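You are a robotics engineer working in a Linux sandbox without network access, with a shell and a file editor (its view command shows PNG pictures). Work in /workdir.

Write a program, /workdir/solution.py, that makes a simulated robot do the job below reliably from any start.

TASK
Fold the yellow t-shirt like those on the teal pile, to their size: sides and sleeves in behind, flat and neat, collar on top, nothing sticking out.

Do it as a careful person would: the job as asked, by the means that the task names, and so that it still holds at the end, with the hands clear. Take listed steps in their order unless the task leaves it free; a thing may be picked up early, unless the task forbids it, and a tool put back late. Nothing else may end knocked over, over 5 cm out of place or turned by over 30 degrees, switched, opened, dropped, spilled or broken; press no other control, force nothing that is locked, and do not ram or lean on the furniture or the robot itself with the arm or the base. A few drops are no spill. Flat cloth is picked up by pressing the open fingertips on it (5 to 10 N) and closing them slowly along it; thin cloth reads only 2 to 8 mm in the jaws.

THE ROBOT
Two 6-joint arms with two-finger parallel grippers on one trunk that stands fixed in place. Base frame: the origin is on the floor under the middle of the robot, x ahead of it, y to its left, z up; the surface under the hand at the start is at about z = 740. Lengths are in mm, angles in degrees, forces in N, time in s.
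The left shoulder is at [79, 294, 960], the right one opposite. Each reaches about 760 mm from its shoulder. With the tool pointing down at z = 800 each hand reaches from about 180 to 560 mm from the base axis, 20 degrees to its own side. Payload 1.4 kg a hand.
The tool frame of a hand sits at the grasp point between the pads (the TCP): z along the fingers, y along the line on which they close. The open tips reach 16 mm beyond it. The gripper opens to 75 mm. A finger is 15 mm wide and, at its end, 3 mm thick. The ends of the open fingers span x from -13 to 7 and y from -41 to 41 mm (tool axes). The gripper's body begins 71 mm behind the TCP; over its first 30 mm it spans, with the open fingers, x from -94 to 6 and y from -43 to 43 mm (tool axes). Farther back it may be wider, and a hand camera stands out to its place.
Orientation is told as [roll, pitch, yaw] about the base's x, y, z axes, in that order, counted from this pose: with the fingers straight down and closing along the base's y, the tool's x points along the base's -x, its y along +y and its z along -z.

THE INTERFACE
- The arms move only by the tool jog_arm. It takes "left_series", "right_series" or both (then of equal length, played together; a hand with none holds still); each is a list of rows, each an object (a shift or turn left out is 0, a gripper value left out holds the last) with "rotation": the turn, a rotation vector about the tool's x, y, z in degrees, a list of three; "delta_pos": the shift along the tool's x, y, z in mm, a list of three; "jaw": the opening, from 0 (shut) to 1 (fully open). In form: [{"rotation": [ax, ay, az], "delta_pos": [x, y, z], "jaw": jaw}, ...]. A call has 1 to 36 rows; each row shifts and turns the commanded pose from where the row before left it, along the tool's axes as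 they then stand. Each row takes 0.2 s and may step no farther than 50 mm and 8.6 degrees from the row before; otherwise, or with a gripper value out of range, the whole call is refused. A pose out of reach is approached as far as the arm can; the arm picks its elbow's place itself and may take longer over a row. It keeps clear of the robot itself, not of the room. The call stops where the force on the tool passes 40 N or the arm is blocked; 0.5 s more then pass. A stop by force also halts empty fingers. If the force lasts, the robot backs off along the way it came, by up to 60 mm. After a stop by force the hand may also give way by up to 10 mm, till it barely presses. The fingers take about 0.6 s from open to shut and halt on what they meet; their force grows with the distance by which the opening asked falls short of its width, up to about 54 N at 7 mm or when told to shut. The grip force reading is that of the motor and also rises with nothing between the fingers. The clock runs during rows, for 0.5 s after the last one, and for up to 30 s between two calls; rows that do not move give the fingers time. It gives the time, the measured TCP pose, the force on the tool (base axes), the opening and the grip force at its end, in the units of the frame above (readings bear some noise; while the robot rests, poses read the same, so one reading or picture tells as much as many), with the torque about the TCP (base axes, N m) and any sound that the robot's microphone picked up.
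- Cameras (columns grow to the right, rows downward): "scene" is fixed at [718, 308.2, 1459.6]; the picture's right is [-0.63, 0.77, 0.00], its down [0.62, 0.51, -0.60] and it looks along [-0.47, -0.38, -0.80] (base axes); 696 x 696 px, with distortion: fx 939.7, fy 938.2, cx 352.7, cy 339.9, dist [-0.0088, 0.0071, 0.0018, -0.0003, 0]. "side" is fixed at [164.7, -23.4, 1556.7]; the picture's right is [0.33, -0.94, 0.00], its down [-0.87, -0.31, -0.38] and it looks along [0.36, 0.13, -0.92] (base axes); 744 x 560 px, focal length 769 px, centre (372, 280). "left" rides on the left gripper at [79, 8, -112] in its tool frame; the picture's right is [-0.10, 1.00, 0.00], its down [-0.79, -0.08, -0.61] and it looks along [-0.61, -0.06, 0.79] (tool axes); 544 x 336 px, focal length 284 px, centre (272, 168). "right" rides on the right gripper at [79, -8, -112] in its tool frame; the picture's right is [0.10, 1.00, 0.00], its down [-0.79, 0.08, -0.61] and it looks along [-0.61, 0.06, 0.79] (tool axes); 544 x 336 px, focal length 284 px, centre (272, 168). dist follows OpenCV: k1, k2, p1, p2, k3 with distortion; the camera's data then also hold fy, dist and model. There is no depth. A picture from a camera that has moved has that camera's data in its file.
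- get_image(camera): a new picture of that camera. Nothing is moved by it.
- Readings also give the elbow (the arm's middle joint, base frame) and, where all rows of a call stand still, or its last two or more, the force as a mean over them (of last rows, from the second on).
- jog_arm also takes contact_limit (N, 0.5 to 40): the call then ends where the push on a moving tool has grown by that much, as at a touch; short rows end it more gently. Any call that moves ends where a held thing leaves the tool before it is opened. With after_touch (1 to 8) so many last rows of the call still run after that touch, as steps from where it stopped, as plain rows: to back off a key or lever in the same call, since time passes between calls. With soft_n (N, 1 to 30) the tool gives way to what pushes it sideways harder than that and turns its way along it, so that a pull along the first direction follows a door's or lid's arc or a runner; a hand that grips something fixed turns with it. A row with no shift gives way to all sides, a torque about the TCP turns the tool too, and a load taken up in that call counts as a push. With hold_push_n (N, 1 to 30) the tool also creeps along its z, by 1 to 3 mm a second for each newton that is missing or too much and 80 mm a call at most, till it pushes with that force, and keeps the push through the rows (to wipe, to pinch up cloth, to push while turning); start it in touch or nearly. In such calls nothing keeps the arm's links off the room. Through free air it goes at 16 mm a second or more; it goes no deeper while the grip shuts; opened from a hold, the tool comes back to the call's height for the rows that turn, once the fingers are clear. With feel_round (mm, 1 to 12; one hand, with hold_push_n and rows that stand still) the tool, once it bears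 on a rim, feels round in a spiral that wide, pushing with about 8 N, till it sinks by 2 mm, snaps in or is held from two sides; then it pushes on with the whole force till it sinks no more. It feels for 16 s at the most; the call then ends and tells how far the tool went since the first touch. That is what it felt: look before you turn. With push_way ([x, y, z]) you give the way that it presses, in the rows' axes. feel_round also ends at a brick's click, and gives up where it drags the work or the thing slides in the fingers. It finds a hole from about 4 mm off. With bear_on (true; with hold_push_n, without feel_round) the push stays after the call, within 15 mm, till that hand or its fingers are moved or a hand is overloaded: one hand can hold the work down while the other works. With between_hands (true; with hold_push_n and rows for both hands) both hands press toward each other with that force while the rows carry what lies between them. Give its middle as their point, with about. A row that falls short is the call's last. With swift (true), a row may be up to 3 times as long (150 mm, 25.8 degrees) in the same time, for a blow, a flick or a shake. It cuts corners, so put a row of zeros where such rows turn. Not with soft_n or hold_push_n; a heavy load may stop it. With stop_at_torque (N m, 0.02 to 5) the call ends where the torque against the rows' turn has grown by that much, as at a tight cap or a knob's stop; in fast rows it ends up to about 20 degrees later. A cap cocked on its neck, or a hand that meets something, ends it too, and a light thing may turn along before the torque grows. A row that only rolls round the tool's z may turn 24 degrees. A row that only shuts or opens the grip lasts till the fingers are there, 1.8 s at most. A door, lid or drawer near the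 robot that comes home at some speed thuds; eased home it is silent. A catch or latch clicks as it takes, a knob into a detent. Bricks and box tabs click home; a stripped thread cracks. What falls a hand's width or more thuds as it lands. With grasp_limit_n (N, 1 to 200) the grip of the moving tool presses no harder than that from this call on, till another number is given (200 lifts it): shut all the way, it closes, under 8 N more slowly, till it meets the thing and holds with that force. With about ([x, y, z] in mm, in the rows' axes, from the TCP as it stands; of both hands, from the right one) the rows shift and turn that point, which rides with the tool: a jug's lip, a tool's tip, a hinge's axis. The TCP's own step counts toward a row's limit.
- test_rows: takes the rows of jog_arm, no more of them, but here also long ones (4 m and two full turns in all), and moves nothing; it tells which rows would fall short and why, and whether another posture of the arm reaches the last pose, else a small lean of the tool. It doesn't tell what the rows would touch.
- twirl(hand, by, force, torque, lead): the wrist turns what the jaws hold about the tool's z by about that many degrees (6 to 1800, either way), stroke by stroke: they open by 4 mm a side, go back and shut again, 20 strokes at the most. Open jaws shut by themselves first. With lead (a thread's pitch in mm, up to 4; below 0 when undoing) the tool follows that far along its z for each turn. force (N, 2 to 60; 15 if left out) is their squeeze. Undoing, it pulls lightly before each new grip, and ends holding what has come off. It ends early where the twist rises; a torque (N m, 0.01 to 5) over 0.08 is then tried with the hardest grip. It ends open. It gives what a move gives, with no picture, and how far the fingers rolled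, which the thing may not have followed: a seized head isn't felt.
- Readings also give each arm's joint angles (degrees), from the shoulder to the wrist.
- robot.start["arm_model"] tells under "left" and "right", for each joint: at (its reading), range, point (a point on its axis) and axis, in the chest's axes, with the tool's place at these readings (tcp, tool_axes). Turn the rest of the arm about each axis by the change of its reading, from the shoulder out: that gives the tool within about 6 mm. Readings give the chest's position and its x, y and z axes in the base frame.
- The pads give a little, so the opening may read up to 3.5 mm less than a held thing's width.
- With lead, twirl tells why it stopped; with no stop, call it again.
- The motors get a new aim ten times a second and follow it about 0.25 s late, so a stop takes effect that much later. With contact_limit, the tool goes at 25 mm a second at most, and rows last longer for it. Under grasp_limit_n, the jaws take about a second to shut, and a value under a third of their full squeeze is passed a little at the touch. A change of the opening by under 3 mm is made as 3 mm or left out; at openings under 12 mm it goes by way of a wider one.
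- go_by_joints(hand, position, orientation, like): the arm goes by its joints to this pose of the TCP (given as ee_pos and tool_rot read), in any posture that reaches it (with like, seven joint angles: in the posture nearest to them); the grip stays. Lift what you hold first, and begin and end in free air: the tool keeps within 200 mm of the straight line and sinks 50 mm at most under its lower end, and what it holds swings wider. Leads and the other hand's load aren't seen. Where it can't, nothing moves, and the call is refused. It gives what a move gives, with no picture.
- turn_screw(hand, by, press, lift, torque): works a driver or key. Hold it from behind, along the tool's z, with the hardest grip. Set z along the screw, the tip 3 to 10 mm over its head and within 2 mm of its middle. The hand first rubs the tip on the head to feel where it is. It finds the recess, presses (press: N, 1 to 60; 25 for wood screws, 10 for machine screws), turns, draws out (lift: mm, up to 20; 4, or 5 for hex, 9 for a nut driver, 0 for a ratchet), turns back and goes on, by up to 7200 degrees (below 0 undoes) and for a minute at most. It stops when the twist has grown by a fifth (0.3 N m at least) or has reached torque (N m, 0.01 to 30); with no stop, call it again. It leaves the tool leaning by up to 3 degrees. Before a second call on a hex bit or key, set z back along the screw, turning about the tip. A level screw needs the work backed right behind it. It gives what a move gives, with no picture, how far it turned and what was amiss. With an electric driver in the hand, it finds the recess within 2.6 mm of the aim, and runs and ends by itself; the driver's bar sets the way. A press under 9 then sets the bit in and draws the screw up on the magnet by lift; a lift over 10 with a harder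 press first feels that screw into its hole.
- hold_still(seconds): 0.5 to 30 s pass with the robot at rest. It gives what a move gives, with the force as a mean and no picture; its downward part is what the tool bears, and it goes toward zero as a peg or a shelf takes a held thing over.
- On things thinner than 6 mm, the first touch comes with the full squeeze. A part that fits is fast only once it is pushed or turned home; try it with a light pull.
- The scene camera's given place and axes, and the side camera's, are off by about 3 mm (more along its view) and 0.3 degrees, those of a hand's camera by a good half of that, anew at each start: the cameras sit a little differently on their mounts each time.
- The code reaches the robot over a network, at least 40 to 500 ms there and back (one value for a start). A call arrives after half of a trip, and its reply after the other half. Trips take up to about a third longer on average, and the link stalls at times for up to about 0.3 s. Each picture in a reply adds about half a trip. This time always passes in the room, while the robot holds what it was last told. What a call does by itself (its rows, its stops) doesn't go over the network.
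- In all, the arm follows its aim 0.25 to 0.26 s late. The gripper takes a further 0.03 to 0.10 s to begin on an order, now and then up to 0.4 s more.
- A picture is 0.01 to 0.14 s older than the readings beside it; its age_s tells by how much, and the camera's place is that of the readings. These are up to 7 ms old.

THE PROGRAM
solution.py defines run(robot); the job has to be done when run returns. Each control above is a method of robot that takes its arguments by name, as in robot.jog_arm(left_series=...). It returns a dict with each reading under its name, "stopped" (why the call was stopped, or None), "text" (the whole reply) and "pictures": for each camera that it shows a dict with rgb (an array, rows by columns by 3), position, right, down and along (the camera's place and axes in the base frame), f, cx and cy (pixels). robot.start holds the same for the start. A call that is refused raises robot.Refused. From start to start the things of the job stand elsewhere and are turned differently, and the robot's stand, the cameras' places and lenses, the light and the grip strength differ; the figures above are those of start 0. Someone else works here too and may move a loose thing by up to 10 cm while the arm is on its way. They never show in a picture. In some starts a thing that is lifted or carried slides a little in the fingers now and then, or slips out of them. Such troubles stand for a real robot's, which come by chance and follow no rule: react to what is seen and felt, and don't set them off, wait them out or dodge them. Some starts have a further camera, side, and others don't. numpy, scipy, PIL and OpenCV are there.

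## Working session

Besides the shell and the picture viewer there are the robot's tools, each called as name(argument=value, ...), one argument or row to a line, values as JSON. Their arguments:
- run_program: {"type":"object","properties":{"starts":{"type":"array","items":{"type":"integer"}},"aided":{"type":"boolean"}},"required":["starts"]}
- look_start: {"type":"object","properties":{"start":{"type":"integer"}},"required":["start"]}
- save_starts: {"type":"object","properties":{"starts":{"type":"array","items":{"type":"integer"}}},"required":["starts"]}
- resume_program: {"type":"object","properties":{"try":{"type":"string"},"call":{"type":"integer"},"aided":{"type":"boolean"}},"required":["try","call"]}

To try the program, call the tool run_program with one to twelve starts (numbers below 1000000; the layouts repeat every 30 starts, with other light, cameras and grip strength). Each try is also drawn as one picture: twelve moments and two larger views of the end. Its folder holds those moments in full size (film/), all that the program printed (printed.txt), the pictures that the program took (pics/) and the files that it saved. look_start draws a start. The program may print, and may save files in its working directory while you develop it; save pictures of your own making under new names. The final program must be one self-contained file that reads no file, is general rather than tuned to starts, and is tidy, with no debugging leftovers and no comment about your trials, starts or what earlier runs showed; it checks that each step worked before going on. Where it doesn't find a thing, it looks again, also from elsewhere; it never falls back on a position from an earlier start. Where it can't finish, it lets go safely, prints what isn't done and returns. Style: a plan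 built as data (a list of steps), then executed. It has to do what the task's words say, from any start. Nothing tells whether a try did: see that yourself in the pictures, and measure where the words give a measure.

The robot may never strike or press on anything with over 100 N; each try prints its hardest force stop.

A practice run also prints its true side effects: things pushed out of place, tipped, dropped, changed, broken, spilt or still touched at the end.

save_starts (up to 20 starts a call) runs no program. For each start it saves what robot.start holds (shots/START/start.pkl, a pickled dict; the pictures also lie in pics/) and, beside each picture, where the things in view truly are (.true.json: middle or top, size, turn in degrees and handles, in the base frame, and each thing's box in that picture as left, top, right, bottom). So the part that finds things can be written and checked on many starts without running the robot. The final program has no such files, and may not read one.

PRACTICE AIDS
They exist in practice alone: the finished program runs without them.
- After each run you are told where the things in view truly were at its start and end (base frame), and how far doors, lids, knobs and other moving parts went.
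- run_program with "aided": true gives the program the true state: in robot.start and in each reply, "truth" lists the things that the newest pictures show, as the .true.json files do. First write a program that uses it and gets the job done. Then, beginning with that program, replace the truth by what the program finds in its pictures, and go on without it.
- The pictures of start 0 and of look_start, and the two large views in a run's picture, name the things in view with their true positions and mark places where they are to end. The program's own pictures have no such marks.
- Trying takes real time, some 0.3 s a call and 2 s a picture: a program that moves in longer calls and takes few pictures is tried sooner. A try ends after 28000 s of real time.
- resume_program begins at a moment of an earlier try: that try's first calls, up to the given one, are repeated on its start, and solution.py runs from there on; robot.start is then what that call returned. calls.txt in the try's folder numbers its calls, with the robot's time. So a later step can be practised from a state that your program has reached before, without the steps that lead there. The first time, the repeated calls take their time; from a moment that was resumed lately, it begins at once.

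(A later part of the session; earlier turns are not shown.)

```bash
cd /workdir && wc -l main.py solution.py && cat main.py
```

```text
  797 main.py
  864 solution.py
 1661 total
"""Fold the yellow t-shirt like the teal ones: both sides in, then the collar end over.

The shirt lies on its face. On it, s runs from the hem away from the robot and t to the left of its middle
line. A hand's position is that of its fingertips. Lengths are in mm, angles in degrees, forces in N.
"""
import re
from collections import Counter, namedtuple
from contextlib import suppress
from functools import partial

import cv2
import numpy as np
from scipy.optimize import minimize
from scipy.spatial.transform import Rotation

X, Y, UP = np.eye(3)
SIGN = {"left": 1, "right": -1}
OTHER = {"left": "right", "right": "left"}
HANDS = tuple(SIGN)

TABLE = 740.0
TIP = np.array([0.0, 0.0, 16.0])  # the fingertips, from the TCP in tool axes
FULL_OPENING = 75.0
ROWS = 36  # in one call of jog_arm
NEAREST = 275.0  # x at which an upright hand still clears the trunk

# Half the shirt's pattern (s, t): hem, armpit, cuff, shoulder, collar.
PATTERN = np.array([(0, 0), (0, 150), (229, 151), (215, 186), (295, 237), (352, 142),
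                    (383, 70), (397, 50), (386, 28), (382, 0)], float)
HEM_CORNER, CUFF = PATTERN[1], PATTERN[4] - PATTERN[3]
LENGTH = PATTERN[:, 0].max()
MODEL = np.array([199.0, 180.0])  # length and width of the folded teal shirts
CREASE = 85.0  # t of the side creases; they spread to the model's width in the last fold

GAP = 7.0  # between the outer fingertip and the cloth's edge before a pinch
PINCH_FORCE = 7.0
PRESS_FORCE = 4.0
PATS = [(41, 60, 5), (86, 32, 0), (128, 32, 0), (173, 45, 0)]  # s, t and outward stroke

# Where the hem's middle has to lie (x, y) for both hands to reach what they take next.
STANDS = {"right": (270, 8), "left": (266, -8), "collar": (262, 0), "packet": (285, 0)}
PILE_CLEARANCE = 36.0
TRIES = 4


class Trouble(Exception):
    """A step did not go as planned."""


class Slipped(Trouble):
    """The cloth left the fingers."""


# ---------------------------------------------------------------- geometry

def heading(degrees):
    return np.array([np.cos(np.radians(degrees)), np.sin(np.radians(degrees)), 0.0])


def turn_matrix(vector):
    return Rotation.from_rotvec(vector, degrees=True).as_matrix()


def turn_between(a, b):
    return Rotation.from_matrix(a.T @ b).as_rotvec(degrees=True)


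def from_rpy(roll, pitch, yaw):
    return Rotation.from_euler("xyz", [roll, pitch, yaw], degrees=True).as_matrix() @ np.diag([-1.0, 1.0, -1.0])


def attitude(yaw, tilt=0.0, roll=0.0):
    """Tool axes with the fingers pointing down, tilted forward and rolled to their left."""
    return Rotation.from_euler("ZXY", [yaw, roll, -tilt], degrees=True).as_matrix() @ from_rpy(0, 0, 0)


def lean(tool):
    return np.degrees(np.arccos(np.clip(-tool[2, 2], -1, 1)))


class Frame:
    """Where the shirt lies: the middle of its hem and the heading of its middle line."""

    def __init__(self, origin, angle):
        self.origin = np.array([origin[0], origin[1], TABLE])
        self.angle = float(angle)
        self.u, self.v = heading(angle), heading(angle + 90)

    def at(self, s, t, height=0.0):
        return self.origin + np.multiply.outer(s, self.u) + np.multiply.outer(t, self.v) + height * UP

    def local(self, point):
        return (point - self.origin) @ self.u, (point - self.origin) @ self.v

    def toward(self, other, part):
        return Frame(self.origin + (other.origin - self.origin) * part, self.angle + (other.angle - self.angle) * part)


class Grid:
    """A raster over a frame, with rows along s and columns along t."""

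    def __init__(self, s_from, s_to, half_width, cell):
        self.cell = cell
        self.s, self.t = np.meshgrid(np.arange(s_from, s_to + 0.1, cell),
                                     np.arange(-half_width, half_width + 0.1, cell), indexing="ij")

    def pixels(self, s, t):
        return (np.stack([t - self.t[0, 0], s - self.s[0, 0]], -1) / self.cell).astype(np.float32)

    def fill(self, polygon):
        corners = np.round(self.pixels(*polygon.T) * 16).astype(np.int32)
        return cv2.fillPoly(np.zeros(self.s.shape, np.uint8), [corners], 1, shift=4) > 0

    def read(self, image, s, t):
        pixels = self.pixels(*np.atleast_2d(s, t))
        return cv2.remap(np.float32(image), pixels, None, cv2.INTER_LINEAR, borderMode=cv2.BORDER_REPLICATE)


def outline(folded):
    """The shirt's outline (s, t) with the named folds made."""
    crease = MODEL[1] / 2 if "collar" in folded else CREASE
    shoulder = np.interp(crease, PATTERN[6:4:-1, 1], PATTERN[6:4:-1, 0])
    narrow = np.vstack([(0, 0), (0, crease), (shoulder, crease), PATTERN[6:]])
    left, right = ((narrow if side in folded else PATTERN) * (1, sign) for side, sign in SIGN.items())
    points = np.vstack([left, right[::-1]])
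    if "collar" in folded:
        points[:, 0] = np.minimum(LENGTH - points[:, 0], MODEL[0])
    return points


def thickness(folded):
    return 15.0 if "collar" in folded else 3.0 + 2.0 * len(folded)


# ---------------------------------------------------------------- arms

Pose = namedtuple("Pose", "tip tool jaw", defaults=[None, None])


def row_between(old, new):
    """The row of jog_arm that takes a hand from one pose to the next."""
    travel = new.tip - old.tip - (new.tool - old.tool) @ TIP
    row = {"delta_pos": (old.tool.T @ travel).tolist(), "rotation": turn_between(old.tool, new.tool).tolist()}
    return row if new.jaw is None else dict(row, jaw=float(new.jaw) / FULL_OPENING)


class Arm:
    """Kinematics and springiness of one arm."""
    JOINTS = [0, 1, 3, 4, 5, 6]
    STIFFNESS = np.array([70.0, 65.0, 70.0, 14.0, 10.0, 10.0])  # N m per radian

    def __init__(self, model, chest):
        self.home, self.limits, self.axes, points = (
            np.array(model[key], float)[self.JOINTS] for key in ("at", "range", "axis", "point"))
        self.points = points + chest
        self.tool = np.array(model["tool_axes"]).T
        self.tip = np.array(model["tcp"]) + chest + self.tool @ TIP

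    def forward(self, angles):
        """Fingertip, tool axes, Jacobian and joint places at these joint angles."""
        turn, shift, axes, points = np.eye(3), np.zeros(3), [], []
        for axis, point, step in zip(self.axes, self.points, turn_matrix(self.axes * (angles - self.home)[:, None])):
            axes.append(turn @ axis)
            points.append(turn @ point + shift)
            shift, turn = shift + turn @ (point - step @ point), turn @ step
        tip = turn @ self.tip + shift
        return tip, turn @ self.tool, np.hstack([np.cross(axes, tip - points), axes]).T, np.array(points)

    def inverse(self, tip, tool):
        angles, weight = self.home, np.repeat([1.0, 200.0], 3)
        for _ in range(60):
            at, axes, jacobian, _ = self.forward(angles)
            error = np.r_[tip - at, Rotation.from_matrix(tool @ axes.T).as_rotvec()] * weight
            if np.linalg.norm(error) < 0.1:
                break
            j = jacobian * weight[:, None]
            step = np.degrees(j.T @ np.linalg.solve(j @ j.T + 25 * np.eye(6), error))
            angles = np.clip(angles + step * min(1, 20 / np.abs(step).max()), *self.limits.T)
        return angles

    def elbow_bend(self, tip, tool):
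        return self.inverse(tip, tool)[2]

    def reaching(self, tip, yaw, tilt):
        """Tool axes for this fingertip place, tilted more if the elbow would be too straight."""
        while tilt < 45 and self.elbow_bend(tip, attitude(yaw, tilt)) < 40:
            tilt += 2
        return attitude(yaw, tilt)

    def eased(self, tip, tool):
        """These tool axes, leant a little away from the shoulder if the elbow would be too straight."""
        axis = np.cross(tip - self.points[0], UP)
        for _ in range(6):
            if self.elbow_bend(tip, tool) >= 35:
                break
            tool = turn_matrix(1.5 * axis / np.linalg.norm(axis)) @ tool
        return tool

    def pressing(self, pose, force):
        """The pose to command so that the soft arm presses straight down at this pose."""
        angles = self.inverse(pose.tip, pose.tool)
        at, axes, jacobian, _ = self.forward(angles)
        sunk, sunk_axes, _, _ = self.forward(angles - np.degrees(jacobian[2] * force / 1000 / self.STIFFNESS))
        return Pose(pose.tip + sunk - at, sunk_axes @ axes.T @ pose.tool, pose.jaw)


class Hands:
    """Moves the hands through poses in the base frame."""

    def __init__(self, robot):
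        self.robot, self.reading = robot, robot.start
        chest = np.array(robot.start["chest position"])
        self.arm = {h: Arm(robot.start["arm_model"][h], chest) for h in HANDS}
        self.aim = {h: self.measured(h) for h in HANDS}
        self.parked = False

    def measured(self, hand):
        tool = from_rpy(*self.reading[hand + "_tool_rot"])
        return Pose(np.array(self.reading[hand + "_ee_pos"]) + tool @ TIP, tool, self.reading[hand + "_gripper_width"])

    def holds(self, hand):
        return 0.8 < self.measured(hand).jaw < 12

    def subdivide(self, ways, step):
        """The hands' ways from their present aims on, cut into equally many steps of one row each."""
        steps = {h: [self.aim[h]] for h in ways}
        for poses in zip(*ways.values()):
            legs = {}
            for h, pose in zip(ways, poses):
                start = steps[h][-1]
                turn = np.zeros(3) if pose.tool is None else turn_between(start.tool, pose.tool)
                legs[h] = start, pose.tip - start.tip, turn, pose.jaw
            count = 1 + int(max(max(np.linalg.norm(shift) / step, np.linalg.norm(turn) / 8.3)
                                for _, shift, turn, _ in legs.values()))
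            for h, (start, shift, turn, jaw) in legs.items():
                steps[h] += [Pose(start.tip + shift * part, start.tool @ turn_matrix(turn * part), jaw)
                             for part in np.arange(1, count + 1) / count]
        return {h: way[1:] for h, way in steps.items()}

    def jog(self, ways):
        """One call of jog_arm, with a row for each pose."""
        series = {h + "_series": list(map(row_between, [self.aim[h], *way], way)) for h, way in ways.items()}
        try:
            self.reading = self.robot.jog_arm(**series)
        except self.robot.Refused as refusal:
            raise Trouble(refusal) from refusal
        self.aim.update({h: way[-1] for h, way in ways.items()})

    def follow(self, ways, step=44):
        """Run the hands through lists of poses, passing over a few that they cannot reach."""
        self.parked, skips = False, 0
        while ways and all(ways.values()):
            ways = self.subdivide(ways, step)
            self.jog({h: way[:ROWS] for h, way in ways.items()})
            done, stopped = ROWS, self.reading["stopped"]
            if stopped:
                self.aim.update({h: self.measured(h) for h in ways})
                raise (Slipped if "left the tool" in stopped else Trouble)(stopped)
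            short = dict(re.findall(r"(left|right) hand out of reach.*?row (\d+)", self.reading["text"]))
            if short:
                done, skips = min(map(int, short.values())), skips + 1
                self.aim.update({h: self.measured(h) if h in short else way[done - 1] for h, way in ways.items()})
                if skips > 3 or all(len(way) <= done for way in ways.values()):
                    if max(np.linalg.norm(way[-1].tip - self.aim[h].tip) for h, way in ways.items()) > 30:
                        raise Trouble("a hand could not reach its place")
                    return
            ways = {h: way[done:] for h, way in ways.items()}

    def move(self, poses, step=44):
        self.follow({h: [pose] for h, pose in poses.items()}, step)

    def approach(self, poses, rise, sideways):
        """Come down to these poses from above and from each hand's own side."""
        self.follow({h: [pose._replace(tip=pose.tip + rise * UP + sideways * SIGN[h] * Y), pose]
                     for h, pose in poses.items()})

    def set_jaws(self, hands, opening):
        self.move({h: self.aim[h]._replace(jaw=opening) for h in hands})

    def touch(self, poses):
        """Set the fingertips lightly down at these poses; returns where they came to rest."""
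        self.move({h: Pose(np.r_[pose.tip[:2], TABLE - 2 + lean(pose.tool) / 4], pose.tool)
                   for h, pose in poses.items()}, step=12)
        return {h: Pose(self.measured(h).tip - 2 * UP, pose.tool) for h, pose in poses.items()}

    def park(self):
        """Lift the hands and take them out to the sides, clear of the table and the cameras' view."""
        rest = {h: Pose(np.array([270.0, sign * 480, 930]), attitude(sign * 30)) for h, sign in SIGN.items()}
        for _ in range(4):
            if self.parked:
                return
            lift = {h: (UP + 0.4 * sign * Y) * max(0, TABLE + 100 - self.aim[h].tip[2]) for h, sign in SIGN.items()}
            with suppress(Trouble):
                self.follow({h: [Pose(self.aim[h].tip + lift[h]), rest[h]] for h in HANDS})
            astray = [h for h in HANDS if np.linalg.norm(self.measured(h).tip - rest[h].tip) > 9
                      or np.linalg.norm(turn_between(self.measured(h).tool, rest[h].tool)) > 2]
            self.aim.update({h: self.measured(h) for h in astray})
            self.parked = not astray

    def let_go(self):
        with suppress(Trouble):
            self.set_jaws(HANDS, 30)
        self.park()

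    def links(self):
        """Capsules (end, end, radius) that enclose the arms."""
        for h in HANDS:
            tip, tool, _, joints = self.arm[h].forward(np.array(self.reading[h + "_joint angles"])[Arm.JOINTS])
            chain = list(joints) + [tip - 100 * tool[:, 2]]
            yield from ((a, b, 65) for a, b in zip(chain, chain[1:]))
            yield chain[-1], tip, 45
            yield tip + tool @ (-10, -70, -100), tip + tool @ (-10, 70, -100), 45
            yield tip + tool @ (110, 0, -130), tip + tool @ (-70, 0, -100), 50


# ---------------------------------------------------------------- seeing

class View:
    """One picture as evidence for each cloth: 1 where it shows, -1 where not, 0 where hidden."""

    def __init__(self, picture):
        self.picture = picture
        self.axes = np.column_stack([picture[axis] for axis in ("right", "down", "along")])
        red, green, blue = np.moveaxis(cv2.GaussianBlur(picture["rgb"].astype(np.float32), (0, 0), 0.7), -1, 0)
        total = red + green + blue + 25
        self.maps = {"yellow": np.clip(((np.minimum(red, 1.35 * green) - blue) / total - 0.22) / 0.08, -1, 1),
                     "teal": np.clip(((np.minimum(green, 1.35 * blue) - red) / total - 0.08) / 0.03, -1, 1)}
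        self.hidden = np.zeros(total.shape, np.uint8)

    def project(self, points):
        p = self.picture
        x, y, depth = np.moveaxis((points - p["position"]) @ self.axes, -1, 0)
        x, y = np.clip([x, y] / np.maximum(depth, 1.0), -2, 2)
< truncated lines 338-482 >
....points) > 0.9
        outside = cv2.distanceTransform(np.uint8(~self.shirt.shape), cv2.DIST_L2, 3)
        if np.sum(yellow & (outside > 7) & (outside < 40)) > 600:
            raise Trouble("the shirt has been moved")

    def room_to_pile(self, points):
        return self.ROOM.read(self.pile_distance, points[:, 0], points[:, 1]).min()

    def true_offset(self, hand):
        """How far the fingertips truly are from where they read, by the cloth's edge in the hand's camera.

        The more the hand leans, the more its camera grazes the table and the less it tells of distance.
        """
        pose, view = self.hands.measured(hand), self.view(hand)
        tilt = lean(pose.tool)
        here = Frame(pose.tip, np.degrees(np.arctan2(-pose.tool[1, 0], -pose.tool[0, 0])))
        near, wide, shifts = Grid(-70, 45, 55, 1.0), Grid(-100, 75, 97, 1.0), Grid(-30, 30, 42, 1.0)
        told = view.sample("yellow", here.at(near.s, near.t, 4 + tilt / 8))
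        told *= np.exp(-((near.s + 0.7 * tilt) ** 2 + near.t ** 2) / (2 * 25.0 ** 2))
        known = cv2.GaussianBlur(2 * self.shirt.covers(here.at(wide.s, wide.t)) - 1, (0, 0), 1.5)
        fit = cv2.matchTemplate(known, told, cv2.TM_CCORR) / (np.abs(told).sum() + 1)
        best = np.argmax(fit - 4e-5 * (shifts.s ** 2 + shifts.t ** 2))
        if fit.flat[best] < 0.65:
            raise Trouble("the shirt is not where it was seen")
        return shifts.s.flat[best] / (1 + (tilt / 24) ** 2) * here.u + shifts.t.flat[best] * here.v


# ---------------------------------------------------------------- handling cloth

class Grasp(namedtuple("Grasp", "edge outward tool inset")):
    """A pinch astride the cloth's edge, with the inner fingertip inset that far."""

    @property
    def middle(self):
        return self.edge + self.outward * (GAP - self.inset) / 2

    @property
    def opening(self):
        return self.inset + GAP

    def above(self, shift):
        return Pose(self.middle + shift, self.tool, self.opening)


def set_down(job, grasps):
    """Set the open fingertips astride the cloth's edge, guided by the hands' cameras.

    Returns the poses at which they rest, as read, and how far they truly are from there.
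    """
    hands = job.hands
    hover = {h: g.above((17 + 0.4 * lean(g.tool)) * UP) for h, g in grasps.items()}
    hands.approach(hover, 25, 0)
    job.confirm()
    offset = {h: job.true_offset(h) for h in grasps}
    for _ in range(3):
        aims = {}
        for h, g in grasps.items():
            x, y, _ = hands.aim[h].tip + g.middle - offset[h] - hands.measured(h).tip
            tip = np.array([max(x, NEAREST), y, hover[h].tip[2]])
            aims[h] = Pose(tip, hands.arm[h].eased(tip, g.tool))
        hands.follow({h: [Pose(np.r_[hands.aim[h].tip[:2], aim.tip[2]]), aim] for h, aim in aims.items()})
        rest = hands.touch(aims)
        offset = {h: job.true_offset(h) for h in grasps}
        miss = {h: (rest[h].tip + offset[h] - g.middle) * (X + Y) for h, g in grasps.items()}
        if all(abs(miss[h] @ g.outward) < 4.5 and np.linalg.norm(miss[h]) < 10 for h, g in grasps.items()):
            break
    return rest, offset


def gathering(arm, rest, grasp):
    """The way of a hand that presses on gently and shuts so that its inner fingertip stays where it is."""
    way = [arm.pressing(rest, part * PINCH_FORCE) for part in (0.1, 0.25, 0.45, 0.7, 1)]
    for jaw in np.r_[np.linspace(grasp.opening, 0, 11), 0]:
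        tip = rest.tip - grasp.outward * (grasp.opening - max(jaw, 5)) / 2
        way.append(arm.pressing(Pose(tip, rest.tool, jaw), PINCH_FORCE))
    return way


def pinch(job, grasps):
    """Pinch up the cloth's edge with each hand; one that stays empty tries again a little deeper.

    Returns the poses of the shut fingertips, as read, and how far they truly are from there.
    """
    hands, offsets, empty = job.hands, {}, grasps
    hands.move({h: g.above(125 * UP + 90 * SIGN[h] * Y) for h, g in grasps.items()})
    for _ in range(3):
        rest, offset = set_down(job, empty)
        offsets.update(offset)
        with suppress(Slipped):
            hands.follow({h: gathering(hands.arm[h], rest[h], g) for h, g in empty.items()})
        hands.follow({h: [Pose(hands.measured(h).tip - UP, rest[h].tool, 0)] * 2 for h in empty})
        empty = {h: g._replace(inset=g.inset + 7) for h, g in grasps.items() if not hands.holds(h)}
        if not empty:
            return {h: Pose(hands.measured(h).tip, hands.aim[h].tool) for h in grasps}, offsets
        hands.follow({h: [Pose(hands.aim[h].tip + 8 * UP, jaw=20), Pose(hands.aim[h].tip + 30 * UP)] for h in empty})
    raise Trouble("the pinch missed the cloth")


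def arch(outward, radius, part, height, squareness):
    """The shift along an arch that takes a pinch over a fold line this far away; height is a share of that."""
    cos, sin = np.cos(np.pi * part), np.sin(np.pi * part)
    scale = radius * (abs(cos) ** squareness + abs(sin) ** squareness) ** (-1 / squareness)
    return outward * (scale * cos - radius) + UP * height * scale * sin


def carry(hands, ways):
    """Carry the pinched cloth along the ways. If it slips before it is nearly over, lay it back for a new try."""
    try:
        hands.follow(ways, step=30)
    except Slipped:
        hand, way = next(iter(ways.items()))
        reached = np.argmin([np.linalg.norm(pose.tip - hands.aim[hand].tip) for pose in way])
        if reached < 0.7 * len(way):
            hands.follow({h: [pose._replace(tip=pose.tip + 5 * UP) for pose in way[reached::-1]]
                          for h, way in ways.items()}, step=30)
            raise
        hands.follow({h: way[reached:] for h, way in ways.items()}, step=30)


def lay_down(hands, strokes, opening):
    """Open the fingers and draw them off by these shifts, so that the pinched tucks unroll."""
    hands.set_jaws(strokes, opening)
    hands.follow({h: [Pose(hands.aim[h].tip + stroke), Pose(hands.aim[h].tip + stroke + 37 * UP)]
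                  for h, stroke in strokes.items()}, step=20)


def sticking_out(shirt, side):
    """The hands that have something to turn in on this side: its own the sleeve, the other the hem corner."""
    bands = {side: (180, LENGTH, CREASE + 55), OTHER[side]: (0, 60, CREASE + 35)}
    return [h for h, (s_from, s_to, limit) in bands.items() if shirt.edge(side, s_from, s_to) > limit]


def fold_side(job, side):
    """Turn one side in over the back, with one hand at the cuff and the other at the hem corner."""
    hands, shirt, frame, sign, helper = job.hands, job.shirt, job.shirt.frame, SIGN[side], OTHER[side]
    outward = sign * frame.v
    slant = sign * np.degrees(np.arctan2(CUFF[1], CUFF[0]))
    along_sleeve = heading(frame.angle + slant + sign * 90)
    cuff = shirt.rim(frame.at(*shirt.farthest(0.2, sign) - 0.22 * CUFF * (1, sign)), along_sleeve)
    hem = shirt.rim(frame.at(20, sign * HEM_CORNER[1]), outward)
    grasps = {side: Grasp(cuff, along_sleeve, attitude(frame.angle + slant, 10), 32),
              helper: Grasp(hem, outward, attitude(frame.angle), 33)}
    shut, offset = pinch(job, {h: grasps[h] for h in sticking_out(shirt, side) or HANDS})

    ways = {}
    for h, pose in shut.items():
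        s, line, landing = (320, CREASE + 10, 22 * UP + 8 * frame.u) if h == side else (30, CREASE + 8, 16 * UP)
        if helper in shirt.folded:
            line += np.clip(CREASE - shirt.edge(helper, s, s), -6, 6)
        radius = sign * frame.local(pose.tip + offset[h])[1] - line
        ways[h] = [pose]
        for part in np.arange(1, 13) / 12:
            tip = pose.tip + arch(outward, radius, part, 0.7, 1) + part * (landing + offset[h] / 2)
            if h == side:
                tool = hands.arm[h].reaching(tip, frame.angle + slant * np.cos(np.pi * part), 10 + 16 * part)
            else:
                tool = attitude(frame.angle, 0, sign * 35 * part)
            ways[h].append(Pose(tip, tool))
    carry(hands, ways)
    inward = {side: heading(frame.angle - slant - sign * 90), helper: -outward}
    lay_down(hands, {h: 30 * inward[h] + 8 * UP for h in shut}, 22)


def fold_collar(job):
    """Roll the shoulders over onto the hem, low enough for the sleeves to stay in. The collar's front comes up."""
    hands, shirt, frame = job.hands, job.shirt, job.shirt.frame
    first_yaw, last_yaw, grasps = 55, 120, {}
    for h, sign in SIGN.items():
        corner = frame.at(*shirt.farthest(0.55, 0.83 * sign))
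        tool = hands.arm[h].reaching(corner - 8 * X, frame.angle - sign * first_yaw, 32)
        grasps[h] = Grasp(corner, heading(frame.angle + sign * (90 - first_yaw)), tool, 36)
    shut, offset = pinch(job, grasps)

    line, ways = shirt.farthest(1, 0)[0] / 2 - 3, {}
    for h, pose in shut.items():
        radius, sign = frame.local(pose.tip + offset[h])[0] - line, SIGN[h]
        ways[h] = [pose]
        for part in np.arange(1, 17) / 16:
            turned = (1 - np.cos(np.pi * part)) / 2
            tip = pose.tip + arch(frame.u, radius, part, 0.3, 3) + part * (30 * UP + offset[h] / 2)
            yaw, tilt = (np.interp(turned, (0, 1), ends) for ends in ((first_yaw, last_yaw), (lean(pose.tool), 30)))
            tool = attitude(frame.angle - sign * yaw, tilt, sign * 20 * turned)
            ways[h].append(Pose(tip + 4 * turned * sign * frame.v, tool))
    carry(hands, ways)
    lay_down(hands, {h: 22 * heading(frame.angle + sign * 135) + 12 * UP for h, sign in SIGN.items()}, 26)


def pat(job):
    """Smooth the packet's shoulders outward and press it flat with the fingertips, up to the fold."""
    hands, frame = job.hands, job.shirt.frame

    def pose(hand, s, t, height):
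        return Pose(frame.at(s, SIGN[hand] * t, height), attitude(-SIGN[hand] * 75, 32), 26)

    hands.approach({h: pose(h, *PATS[0][:2], 62) for h in HANDS}, 50, 90)
    job.confirm()
    for s, t, stroke in PATS:
        track = [(t, 55, 0)] + [(t, 24 - 12 * part, part) for part in (0, 0.25, 0.5, 0.75, 1)]
        track += [(t + stroke * part, 12, 1) for part in (0.5, 1, 1)] + [(t + stroke, 55, 0)]
        hands.follow({h: [hands.arm[h].pressing(pose(h, s, across, height), part * PRESS_FORCE)
                          for across, height, part in track] for h in HANDS}, step=20)
    job.patted = True


def slide(job, goal):
    """Press on the shirt with both hands and slide it until its frame is the goal.

    Cloth that is pushed buckles, so each hand presses toward the end that leads on its side.
    """
    hands, frame, folded = job.hands, job.shirt.frame, job.shirt.folded
    middle, spots = outline(folded)[:, 0].max() / 2 + 6, {}
    for h, sign in SIGN.items():
        t = sign * (50 if "collar" in folded else 62 if h in folded else 105)
        way = goal.at(middle, t) - frame.at(middle, t)
        spots[h] = min(middle * (1 + 0.49 * way @ frame.u / max(np.linalg.norm(way), 10)), 560 - frame.origin[0]), t

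    def poses(part, height):
        now = frame.toward(goal, part)
        return {h: Pose(now.at(*spots[h], height[h]), attitude(now.angle - SIGN[h] * 45, 28), 36) for h in HANDS}

    above = poses(0, dict.fromkeys(HANDS, 40 + thickness(folded)))
    hands.approach(above, 70, 60)
    job.confirm()
    height = {h: pose.tip[2] - TABLE for h, pose in hands.touch(above).items()}
    distance = max(np.linalg.norm(goal.at(*spot) - frame.at(*spot)) for spot in spots.values())
    overshoot = 0.05 + 8 / max(distance, 10)
    track = [poses(part, height) for part in np.r_[np.linspace(0, 1, int(distance / 10) + 2), 1 + overshoot]]
    hands.follow({h: [hands.arm[h].pressing(point[h], PRESS_FORCE) for point in track] for h in HANDS}, step=15)
    hands.follow({h: [Pose(hands.measured(h).tip + rise * UP, track[-1][h].tool) for rise in (0, 30)]
                  for h in HANDS}, step=15)


# ---------------------------------------------------------------- the steps and their checks

def work_place(job, stand):
    """The frame for the shirt that comes nearest to a stand and keeps clear of the pile."""
    corners = outline(job.shirt.folded)
    rim = np.linspace(corners, np.roll(corners, 1, 0), 12).reshape(-1, 2)
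    x, y = STANDS[stand]
    places = [Frame((x, y + aside), 0) for aside in sorted(range(-150, 151, 5), key=abs)]
    return max(places, key=lambda place: min(job.room_to_pile(place.at(*rim.T)), PILE_CLEARANCE))


def place(job, stand):
    slide(job, work_place(job, stand))


def is_placed(job, stand):
    frame = job.shirt.frame
    x, y, _ = frame.origin - work_place(job, stand).origin
    if stand == "packet":
        return x > -20
    leeway = 16 if stand in SIGN else 34
    return stand in job.shirt.folded or (abs(x) < 11 and abs(y) < leeway and abs(frame.angle) < 4)


def look_closer(job):
    job.close_up = True


def is_found(job):
    return job.shirt.seen > 0.5 and job.shirt.likeness > 0.6


def is_collar_folded(job):
    return "collar" in job.shirt.folded


def is_side_folded(job, side):
    return is_collar_folded(job) or (side in job.shirt.folded and not sticking_out(job.shirt, side))


def is_patted(job):
    return job.patted


def is_like_model(job):
    return is_collar_folded(job) and job.shirt.likeness > 0.8 and np.all(np.abs(job.shirt.size() / MODEL - 1) < 0.15)


# ---------------------------------------------------------------- the plan

Step = namedtuple("Step", "name act done needed", defaults=[True])


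def placing(name, stand):
    return Step(name, partial(place, stand=stand), partial(is_placed, stand=stand), needed=False)


PLAN = [
    Step("find the shirt", look_closer, is_found),
    placing("lay the shirt ready for its right side", "right"),
    Step("fold the right side in", partial(fold_side, side="right"), partial(is_side_folded, side="right")),
    placing("lay the shirt ready for its left side", "left"),
    Step("fold the left side in", partial(fold_side, side="left"), partial(is_side_folded, side="left")),
    placing("lay the shirt ready for the last fold", "collar"),
    Step("fold the collar end over", fold_collar, is_collar_folded),
    placing("move the packet clear of the table's edge", "packet"),
    Step("pat the packet flat", pat, is_patted),
    Step("have the packet at the teal ones' size and shape", look_closer, is_like_model),
]


def run(robot):
    """Look, take the first step of the plan that the shirt shows to be open, and look again."""
    job, tries = Job(robot), Counter()
    job.look()
    while open_steps := [step for step in PLAN if (step.needed or tries[step] < TRIES) and not step.done(job)]:
        step = open_steps[0]
        if tries[step] == TRIES:
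            print("Not done:", "; ".join(step.name for step in open_steps if step.needed))
            return
        tries[step] += 1
        try:
            step.act(job)
        except Trouble as trouble:
            print(f"Could not {step.name}: {trouble}")
            job.hands.let_go()
        job.look()
    print("The shirt is folded to about {:.0f} x {:.0f} mm.".format(*job.shirt.size()))
```

```bash
cd /workdir && cat dev.py && cat mk.py && tail -5 solution.py | cut -c1-600
```

```text
# ---- dev only
import time as _time, pickle as _pickle, sys as _sys, traceback as _tb
_LOG=open('log.txt','w'); VAR={}; K={}
def print(*a): _LOG.write(' '.join(map(str,a))+'\n'); _LOG.flush()
def _r(v,n=0): return np.round(np.asarray(v,float),n).tolist()
class _Proxy:
    def __init__(s,r): s.r=r; s.start=r.start; s.n=0; s.t0=_time.time(); s.Refused=r.Refused; s.job=None; s.rec=[]
    def jog_arm(s,**k):
        r=s.r.jog_arm(**k); s.n+=1; f=_sys._getframe(1)
        while f.f_code.co_name in('follow','move','jog','approach','set_jaws'): f=f.f_back
        for h in HANDS:
            if h+'_series' in k:
                tool=from_rpy(*r[h+'_tool_rot'])
                print(f"[{s.n} {_time.time()-s.t0:.0f}s t={r['time']:.1f}] {f.f_code.co_name}:{f.f_lineno} {h[0]} cmd={_r(_sys._getframe(1).f_locals['ways'][h][-1].tip)} tip={_r(r[h+'_ee_pos']+tool@TIP,1)} rot={_r(r[h+'_tool_rot'])} F={_r(r[h+'_wrist_force'])} w={r[h+'_gripper_width']} g={r[h+'_grip_force']}")
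        for l in r['text'].split('\n'):
            if 'out of reach' in l or 'sound' in l or 'heard' in l: print('  !!',l)
        if r['stopped']: print('  !!',r['stopped'])
        s.rec.append((s.n,f.f_code.co_name,{a:v for a,v in r.items() if a not in('pictures','truth','text')})); _pickle.dump(s.rec,open('rec.pkl','wb'))
        return r
    def get_image(s,camera):
        r=s.r.get_image(camera=camera); s.n+=1
        if camera=='side':
            for t in r.get('truth') or [None]:
                if t is None: print('[0] SIDEPIC')
                elif 'yellow' in t['name']: print(f"[{s.n}] TRUTH top",t['top_z'],'c',t['centre'],t['own_corners'],t['neck'])
        return r
    def __getattr__(s,a): return getattr(s.r,a)
def _wrap(owner,name,after):
    f=getattr(owner,name) if owner else globals()[name]
    def g(*a,**k):
        out=f(*a,**k); after(out,*a,**k); return out
    setattr(owner,name,g) if owner else globals().__setitem__(name,g)
_looks=[0]
def _looked(out,job,*a,**k):
    s=job.shirt; st=(20,120,220,300,350) if 'collar' not in s.folded else (183,138,88,38)
    if K.get('noside'): job.robot.get_image(camera='side')
    print(f'[{job.robot.n}] LOOK',s.folded,_r(s.frame.origin[:2]),round(s.frame.angle,1),'seen %.2f like %.3f'%(s.seen,s.likeness),'L',[int(s.edge('left',x,x)) for x in st],'R',[int(s.edge('right',x,x)) for x in st],'s',round(s.farthest(-1,0)[0]),round(s.farthest(1,0)[0]),'rect',_r(s.size()))
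    _looks[0]+=1
    if _looks[0] in K.get('shove',{}):
        d=np.r_[K['shove'][_looks[0]],0]; s.frame=Frame(s.frame.origin+d,s.frame.angle); s.points=s.points+d; print('SHOVED')
_wrap(Job,'look',_looked)
def _inited(out,job,robot):
    robot.job=job
    if K.get('noside'): job.cameras=['scene']
_wrap(Job,'__init__',_inited)
_wrap(Job,'true_offset',lambda out,job,hand,*a,**k:print(f'[{job.robot.n}] OFFSET',hand,0,_r(out[:2]),'tip',_r(job.hands.measured(hand).tip)))
_wrap(None,'slide',lambda out,job,goal:print('SLID to',_r(goal.origin[:2]),goal.angle))
_wrap(None,'pinch',lambda out,job,g:print('PINCHED',[(h,job.hands.reading[h+'_gripper_width'],job.hands.reading[h+'_grip_force']) for h in g]))
_carry=carry; _n=[0]
def carry(hands,ways):
    _n[0]+=1
    if _n[0] in K.get('slip',{}):
        h,part=K['slip'][_n[0]]
        def once(w,step):
            del hands.follow
            hands.follow({a:b[:int(len(b)*part)+1] for a,b in w.items()},step); hands.set_jaws([h],25)
            print('INJECTED'); raise Slipped('injected')
        hands.follow=once
    _carry(hands,ways)
_run=run
def run(robot):
    v=VAR.get(round(float(robot.start['pictures']['scene']['position'][0]),1),{}); K.update(v); globals().update({a:b for a,b in v.items() if a.isupper()}); print('VAR',v or None)
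    try: _run(_Proxy(robot))
    except Exception: print(_tb.format_exc()); raise
import pickle,sys
def mk(files,V):
    d={round(float(pickle.load(open(f'/workdir/shots/{i}/start.pkl','rb'))['pictures']['scene']['position'][0]),1):v for i,v in V.items()}
    assert len(d)==len(V)
    open('/workdir/solution.py','w').write('\n'.join(open('/workdir/'+f).read() for f in files).replace('VAR={}','VAR=%r'%d))
_run=run
def run(robot):
    v=VAR.get(round(float(robot.start['pictures']['scene']['position'][0]),1),{}); K.update(v); globals().update({a:b for a,b in v.items() if a.isupper()}); print('VAR',v or None)
    try: _run(_Proxy(robot))
    except Exception: print(_tb.format_exc()); raise
```

```bash
cd /workdir && sed -n 330,490p main.py; grep -n "VAR=" solution.py | cut -c1-600
```

```text
    def project(self, points):
        p = self.picture
        x, y, depth = np.moveaxis((points - p["position"]) @ self.axes, -1, 0)
        x, y = np.clip([x, y] / np.maximum(depth, 1.0), -2, 2)
        k1, k2, p1, p2, k3 = p["dist"] if p.get("dist") is not None else np.zeros(5)
        r2 = x * x + y * y
        k = 1 + r2 * (k1 + r2 * (k2 + r2 * k3))
        x, y = x * k + 2 * p1 * x * y + p2 * (r2 + 2 * x * x), y * k + p1 * (r2 + 2 * y * y) + 2 * p2 * x * y
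        return np.stack([p["f"] * x + p["cx"], p.get("fy", p["f"]) * y + p["cy"]], -1).astype(np.float32), depth

    def sample(self, colour, points):
        pixels, _ = self.project(points)
        hidden = cv2.remap(self.hidden, pixels, None, cv2.INTER_NEAREST, borderValue=1)
        told = cv2.remap(self.maps[colour], pixels, None, cv2.INTER_LINEAR, borderMode=cv2.BORDER_REPLICATE)
        return told * (1 - hidden)

    def hide_links(self, links):
        for a, b, radius in links:
            for pixel, depth in zip(*self.project(np.linspace(a, b, 12))):
                if depth > radius:
                    cv2.circle(self.hidden, pixel.astype(int).tolist(), int(self.picture["f"] * radius / depth), 1, -1)
        self.hidden[self.maps["yellow"] > 0.9] = 0
        return self

    def hide_gripper(self, pose):
        finger = np.array([(9, -2, 2), (9, 5, 2), (-15, -2, 2), (-15, 5, 2),
                           (9, -2, -75), (9, 34, -75), (-50, -2, -75), (-50, 34, -75)]) + pose.jaw / 2 * Y
        body = np.array([(x, y, -82) for x in (6, -94) for y in (-60, 60)])
        for corners in (finger, finger * (1, -1, 1), body):
            pixels, _ = self.project(pose.tip + corners @ pose.tool.T)
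            cv2.fillConvexPoly(self.hidden, cv2.convexHull(pixels.astype(np.int32)), 1)
        return self

    def align(self, others, points):
        """Turn this camera by the few degrees that make it agree best with other views at these points."""
        known = {colour: cv2.GaussianBlur(evidence(others, colour, points), (0, 0), 1.5) for colour in self.maps}
        axes = self.axes

        def discord(turn):
            self.axes = turn_matrix(turn) @ axes
            return turn @ turn + sum(np.maximum(-told * self.sample(colour, points), 0).sum()
                                     for colour, told in known.items())

        best = minimize(discord, np.zeros(3), method="Powell", options={"xtol": 0.05, "ftol": 0.01})
        self.axes = turn_matrix(best.x) @ axes
        return self


def evidence(views, colour, points):
    """What the first of the views that sees each point tells about it."""
    told = np.zeros(points.shape[:-1], np.float32)
    for view in views:
        told = np.where(told == 0, view.sample(colour, points), told)
    return told


def fit_outline(views, folded, guess, cell, reach, turns):
    """The frame near the guess in which the outline with these folds best explains the yellow, and its score."""
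    inner, outer = Grid(-24, 420, 264, cell), Grid(-24 - reach, 420 + reach, 264 + reach, cell)
    corners = outline(folded)
    template = cv2.GaussianBlur(np.float32(inner.fill(corners)), (0, 0), 4 / cell)
    middle, fits = corners[:, 0].max() / 2, []
    for angle in guess.angle + turns:
        frame = Frame(guess.at(middle, 0) - middle * heading(angle), angle)
        told = evidence(views, "yellow", frame.at(outer.s, outer.t, thickness(folded)))
        scores = cv2.matchTemplate(told, template, cv2.TM_CCORR)
        shift = np.array(np.unravel_index(scores.argmax(), scores.shape)) * cell - reach
        fits.append((scores.max(), Frame(frame.at(*shift), angle)))
    return max(fits, key=lambda fit: fit[0])


class Shirt:
    """The shirt as the views show it: its frame, its folds and its true shape."""
    GRID = Grid(-70, 460, 300, 1.0)
    STAGES = [(), ("left",), ("right",), ("left", "right"), ("left", "right", "collar")]

    def __init__(self, views):
        fits = {folded: fit_outline(views, folded, Frame((270, 0), 0), 6.0, 300, np.arange(-45, 46, 5))
                for folded in self.STAGES}
        self.folded = max(fits, key=lambda folded: fits[folded][0])
        _, rough = fit_outline(views, self.folded, fits[self.folded][1], 2.0, 16, np.arange(-4, 5))
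        _, self.frame = fit_outline(views, self.folded, rough, 1.0, 3, np.arange(-2, 3) / 3)
        self.points = self.frame.at(self.GRID.s, self.GRID.t, thickness(self.folded))
        told, expected = evidence(views, "yellow", self.points), self.GRID.fill(outline(self.folded))
        cloth = cv2.morphologyEx(np.uint8(np.where(told == 0, expected, told > 0)), cv2.MORPH_OPEN, np.ones((3, 3)))
        _, parts = cv2.connectedComponents(cloth)
        self.shape = parts == np.bincount(parts[expected], minlength=2)[1:].argmax() + 1
        self.in_view, self.seen = np.mean(told[expected] != 0), np.mean(told[expected] > 0)
        self.likeness = np.sum(self.shape & expected) / np.sum(self.shape | expected)

    def edge(self, side, s_from, s_to):
        """How far the cloth reaches to one side between these distances from the hem."""
        band = self.shape & (self.GRID.s >= s_from) & (self.GRID.s <= s_to)
        return np.max(SIGN[side] * self.GRID.t[band], initial=0)

    def farthest(self, along, across):
        """The point (s, t) of the cloth that lies farthest in a direction."""
        s, t = self.GRID.s[self.shape], self.GRID.t[self.shape]
        far = np.argsort(s * along + t * across)[-20:]
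        return np.array([s[far].mean(), t[far].mean()])

    def size(self):
        return np.array([np.ptp(self.GRID.s[self.shape]), np.ptp(self.GRID.t[self.shape])])

    def covers(self, points):
        return self.GRID.read(self.shape, *self.frame.local(points))

    def rim(self, near, outward):
        """The cloth's edge, sought close to this point along this direction."""
        ray = near + np.arange(-30, 21.0)[:, None] * outward
        return ray[np.flatnonzero(self.covers(ray) > 0.5).max(initial=0)]


class Job:
    """The robot and what it knows."""
    ROOM = Grid(100, 900, 700, 4.0)

    def __init__(self, robot):
        self.robot, self.hands = robot, Hands(robot)
        self.cameras = [name for name in ("side", "scene") if name in robot.start["pictures"]]
        self.shirt = self.pile_distance = None
        self.close_up = self.patted = False

    def view(self, camera):
        view = View(self.robot.get_image(camera=camera)["pictures"][camera])
        if camera in HANDS:
            return view.hide_gripper(self.hands.measured(camera))
        return view.hide_links(self.hands.links())

    def look(self):
        """Find the shirt and the pile. Where the fixed cameras show too little, the hands look from above."""
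        self.hands.park()
        room = Frame((0, 0), 0).at(self.ROOM.s, self.ROOM.t, 15)
        views = [self.view(name) for name in self.cameras]
        self.shirt = Shirt(views)
        for h, sign in SIGN.items():
            if self.close_up or self.shirt.in_view < 0.93 or self.shirt.seen < 0.6:
                with suppress(Trouble):
                    self.hands.move({h: Pose(np.array([430.0, sign * 240, 990]), attitude(-sign * 85), FULL_OPENING)})
                views.append(self.view(h).align(views, room))
                self.hands.park()
                self.shirt = Shirt(views)
        teal = cv2.morphologyEx(np.uint8(evidence(views, "teal", room + 10 * UP) > 0), cv2.MORPH_OPEN, np.ones((5, 5)))
        self.pile_distance = np.minimum(cv2.distanceTransform(1 - teal, cv2.DIST_L2, 5), 250) * self.ROOM.cell
        self.close_up = False

    def confirm(self):
        """Make sure that the shirt has not been moved since the last look."""
        yellow = self.view(self.cameras[0]).sample("yellow", self.shirt.points) > 0.9
        outside = cv2.distanceTransform(np.uint8(~self.shirt.shape), cv2.DIST_L2, 3)
        if np.sum(yellow & (outside > 7) & (outside < 40)) > 600:
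            raise Trouble("the shirt has been moved")

    def room_to_pile(self, points):
        return self.ROOM.read(self.pile_distance, points[:, 0], points[:, 1]).min()

    def true_offset(self, hand):
        """How far the fingertips truly are from where they read, by the cloth's edge in the hand's camera.

        The more the hand leans, the more its camera grazes the table and the less it tells of distance.
        """
803:_LOG=open('log.txt','w'); VAR={718.0: {'noside': 1}, 589.6: {'noside': 1}, 443.4: {'noside': 1}, 543.5: {'noside': 1}, 38.0: {'shove': {1: (50, -70), 3: (0, 25)}}, 579.9: {'shove': {2: (-10, 12), 5: (30, 0)}}, -15.8: {}, 649.9: {}, 562.1: {}, 265.1: {}, 625.8: {}, -36.7: {}}; K={}
```

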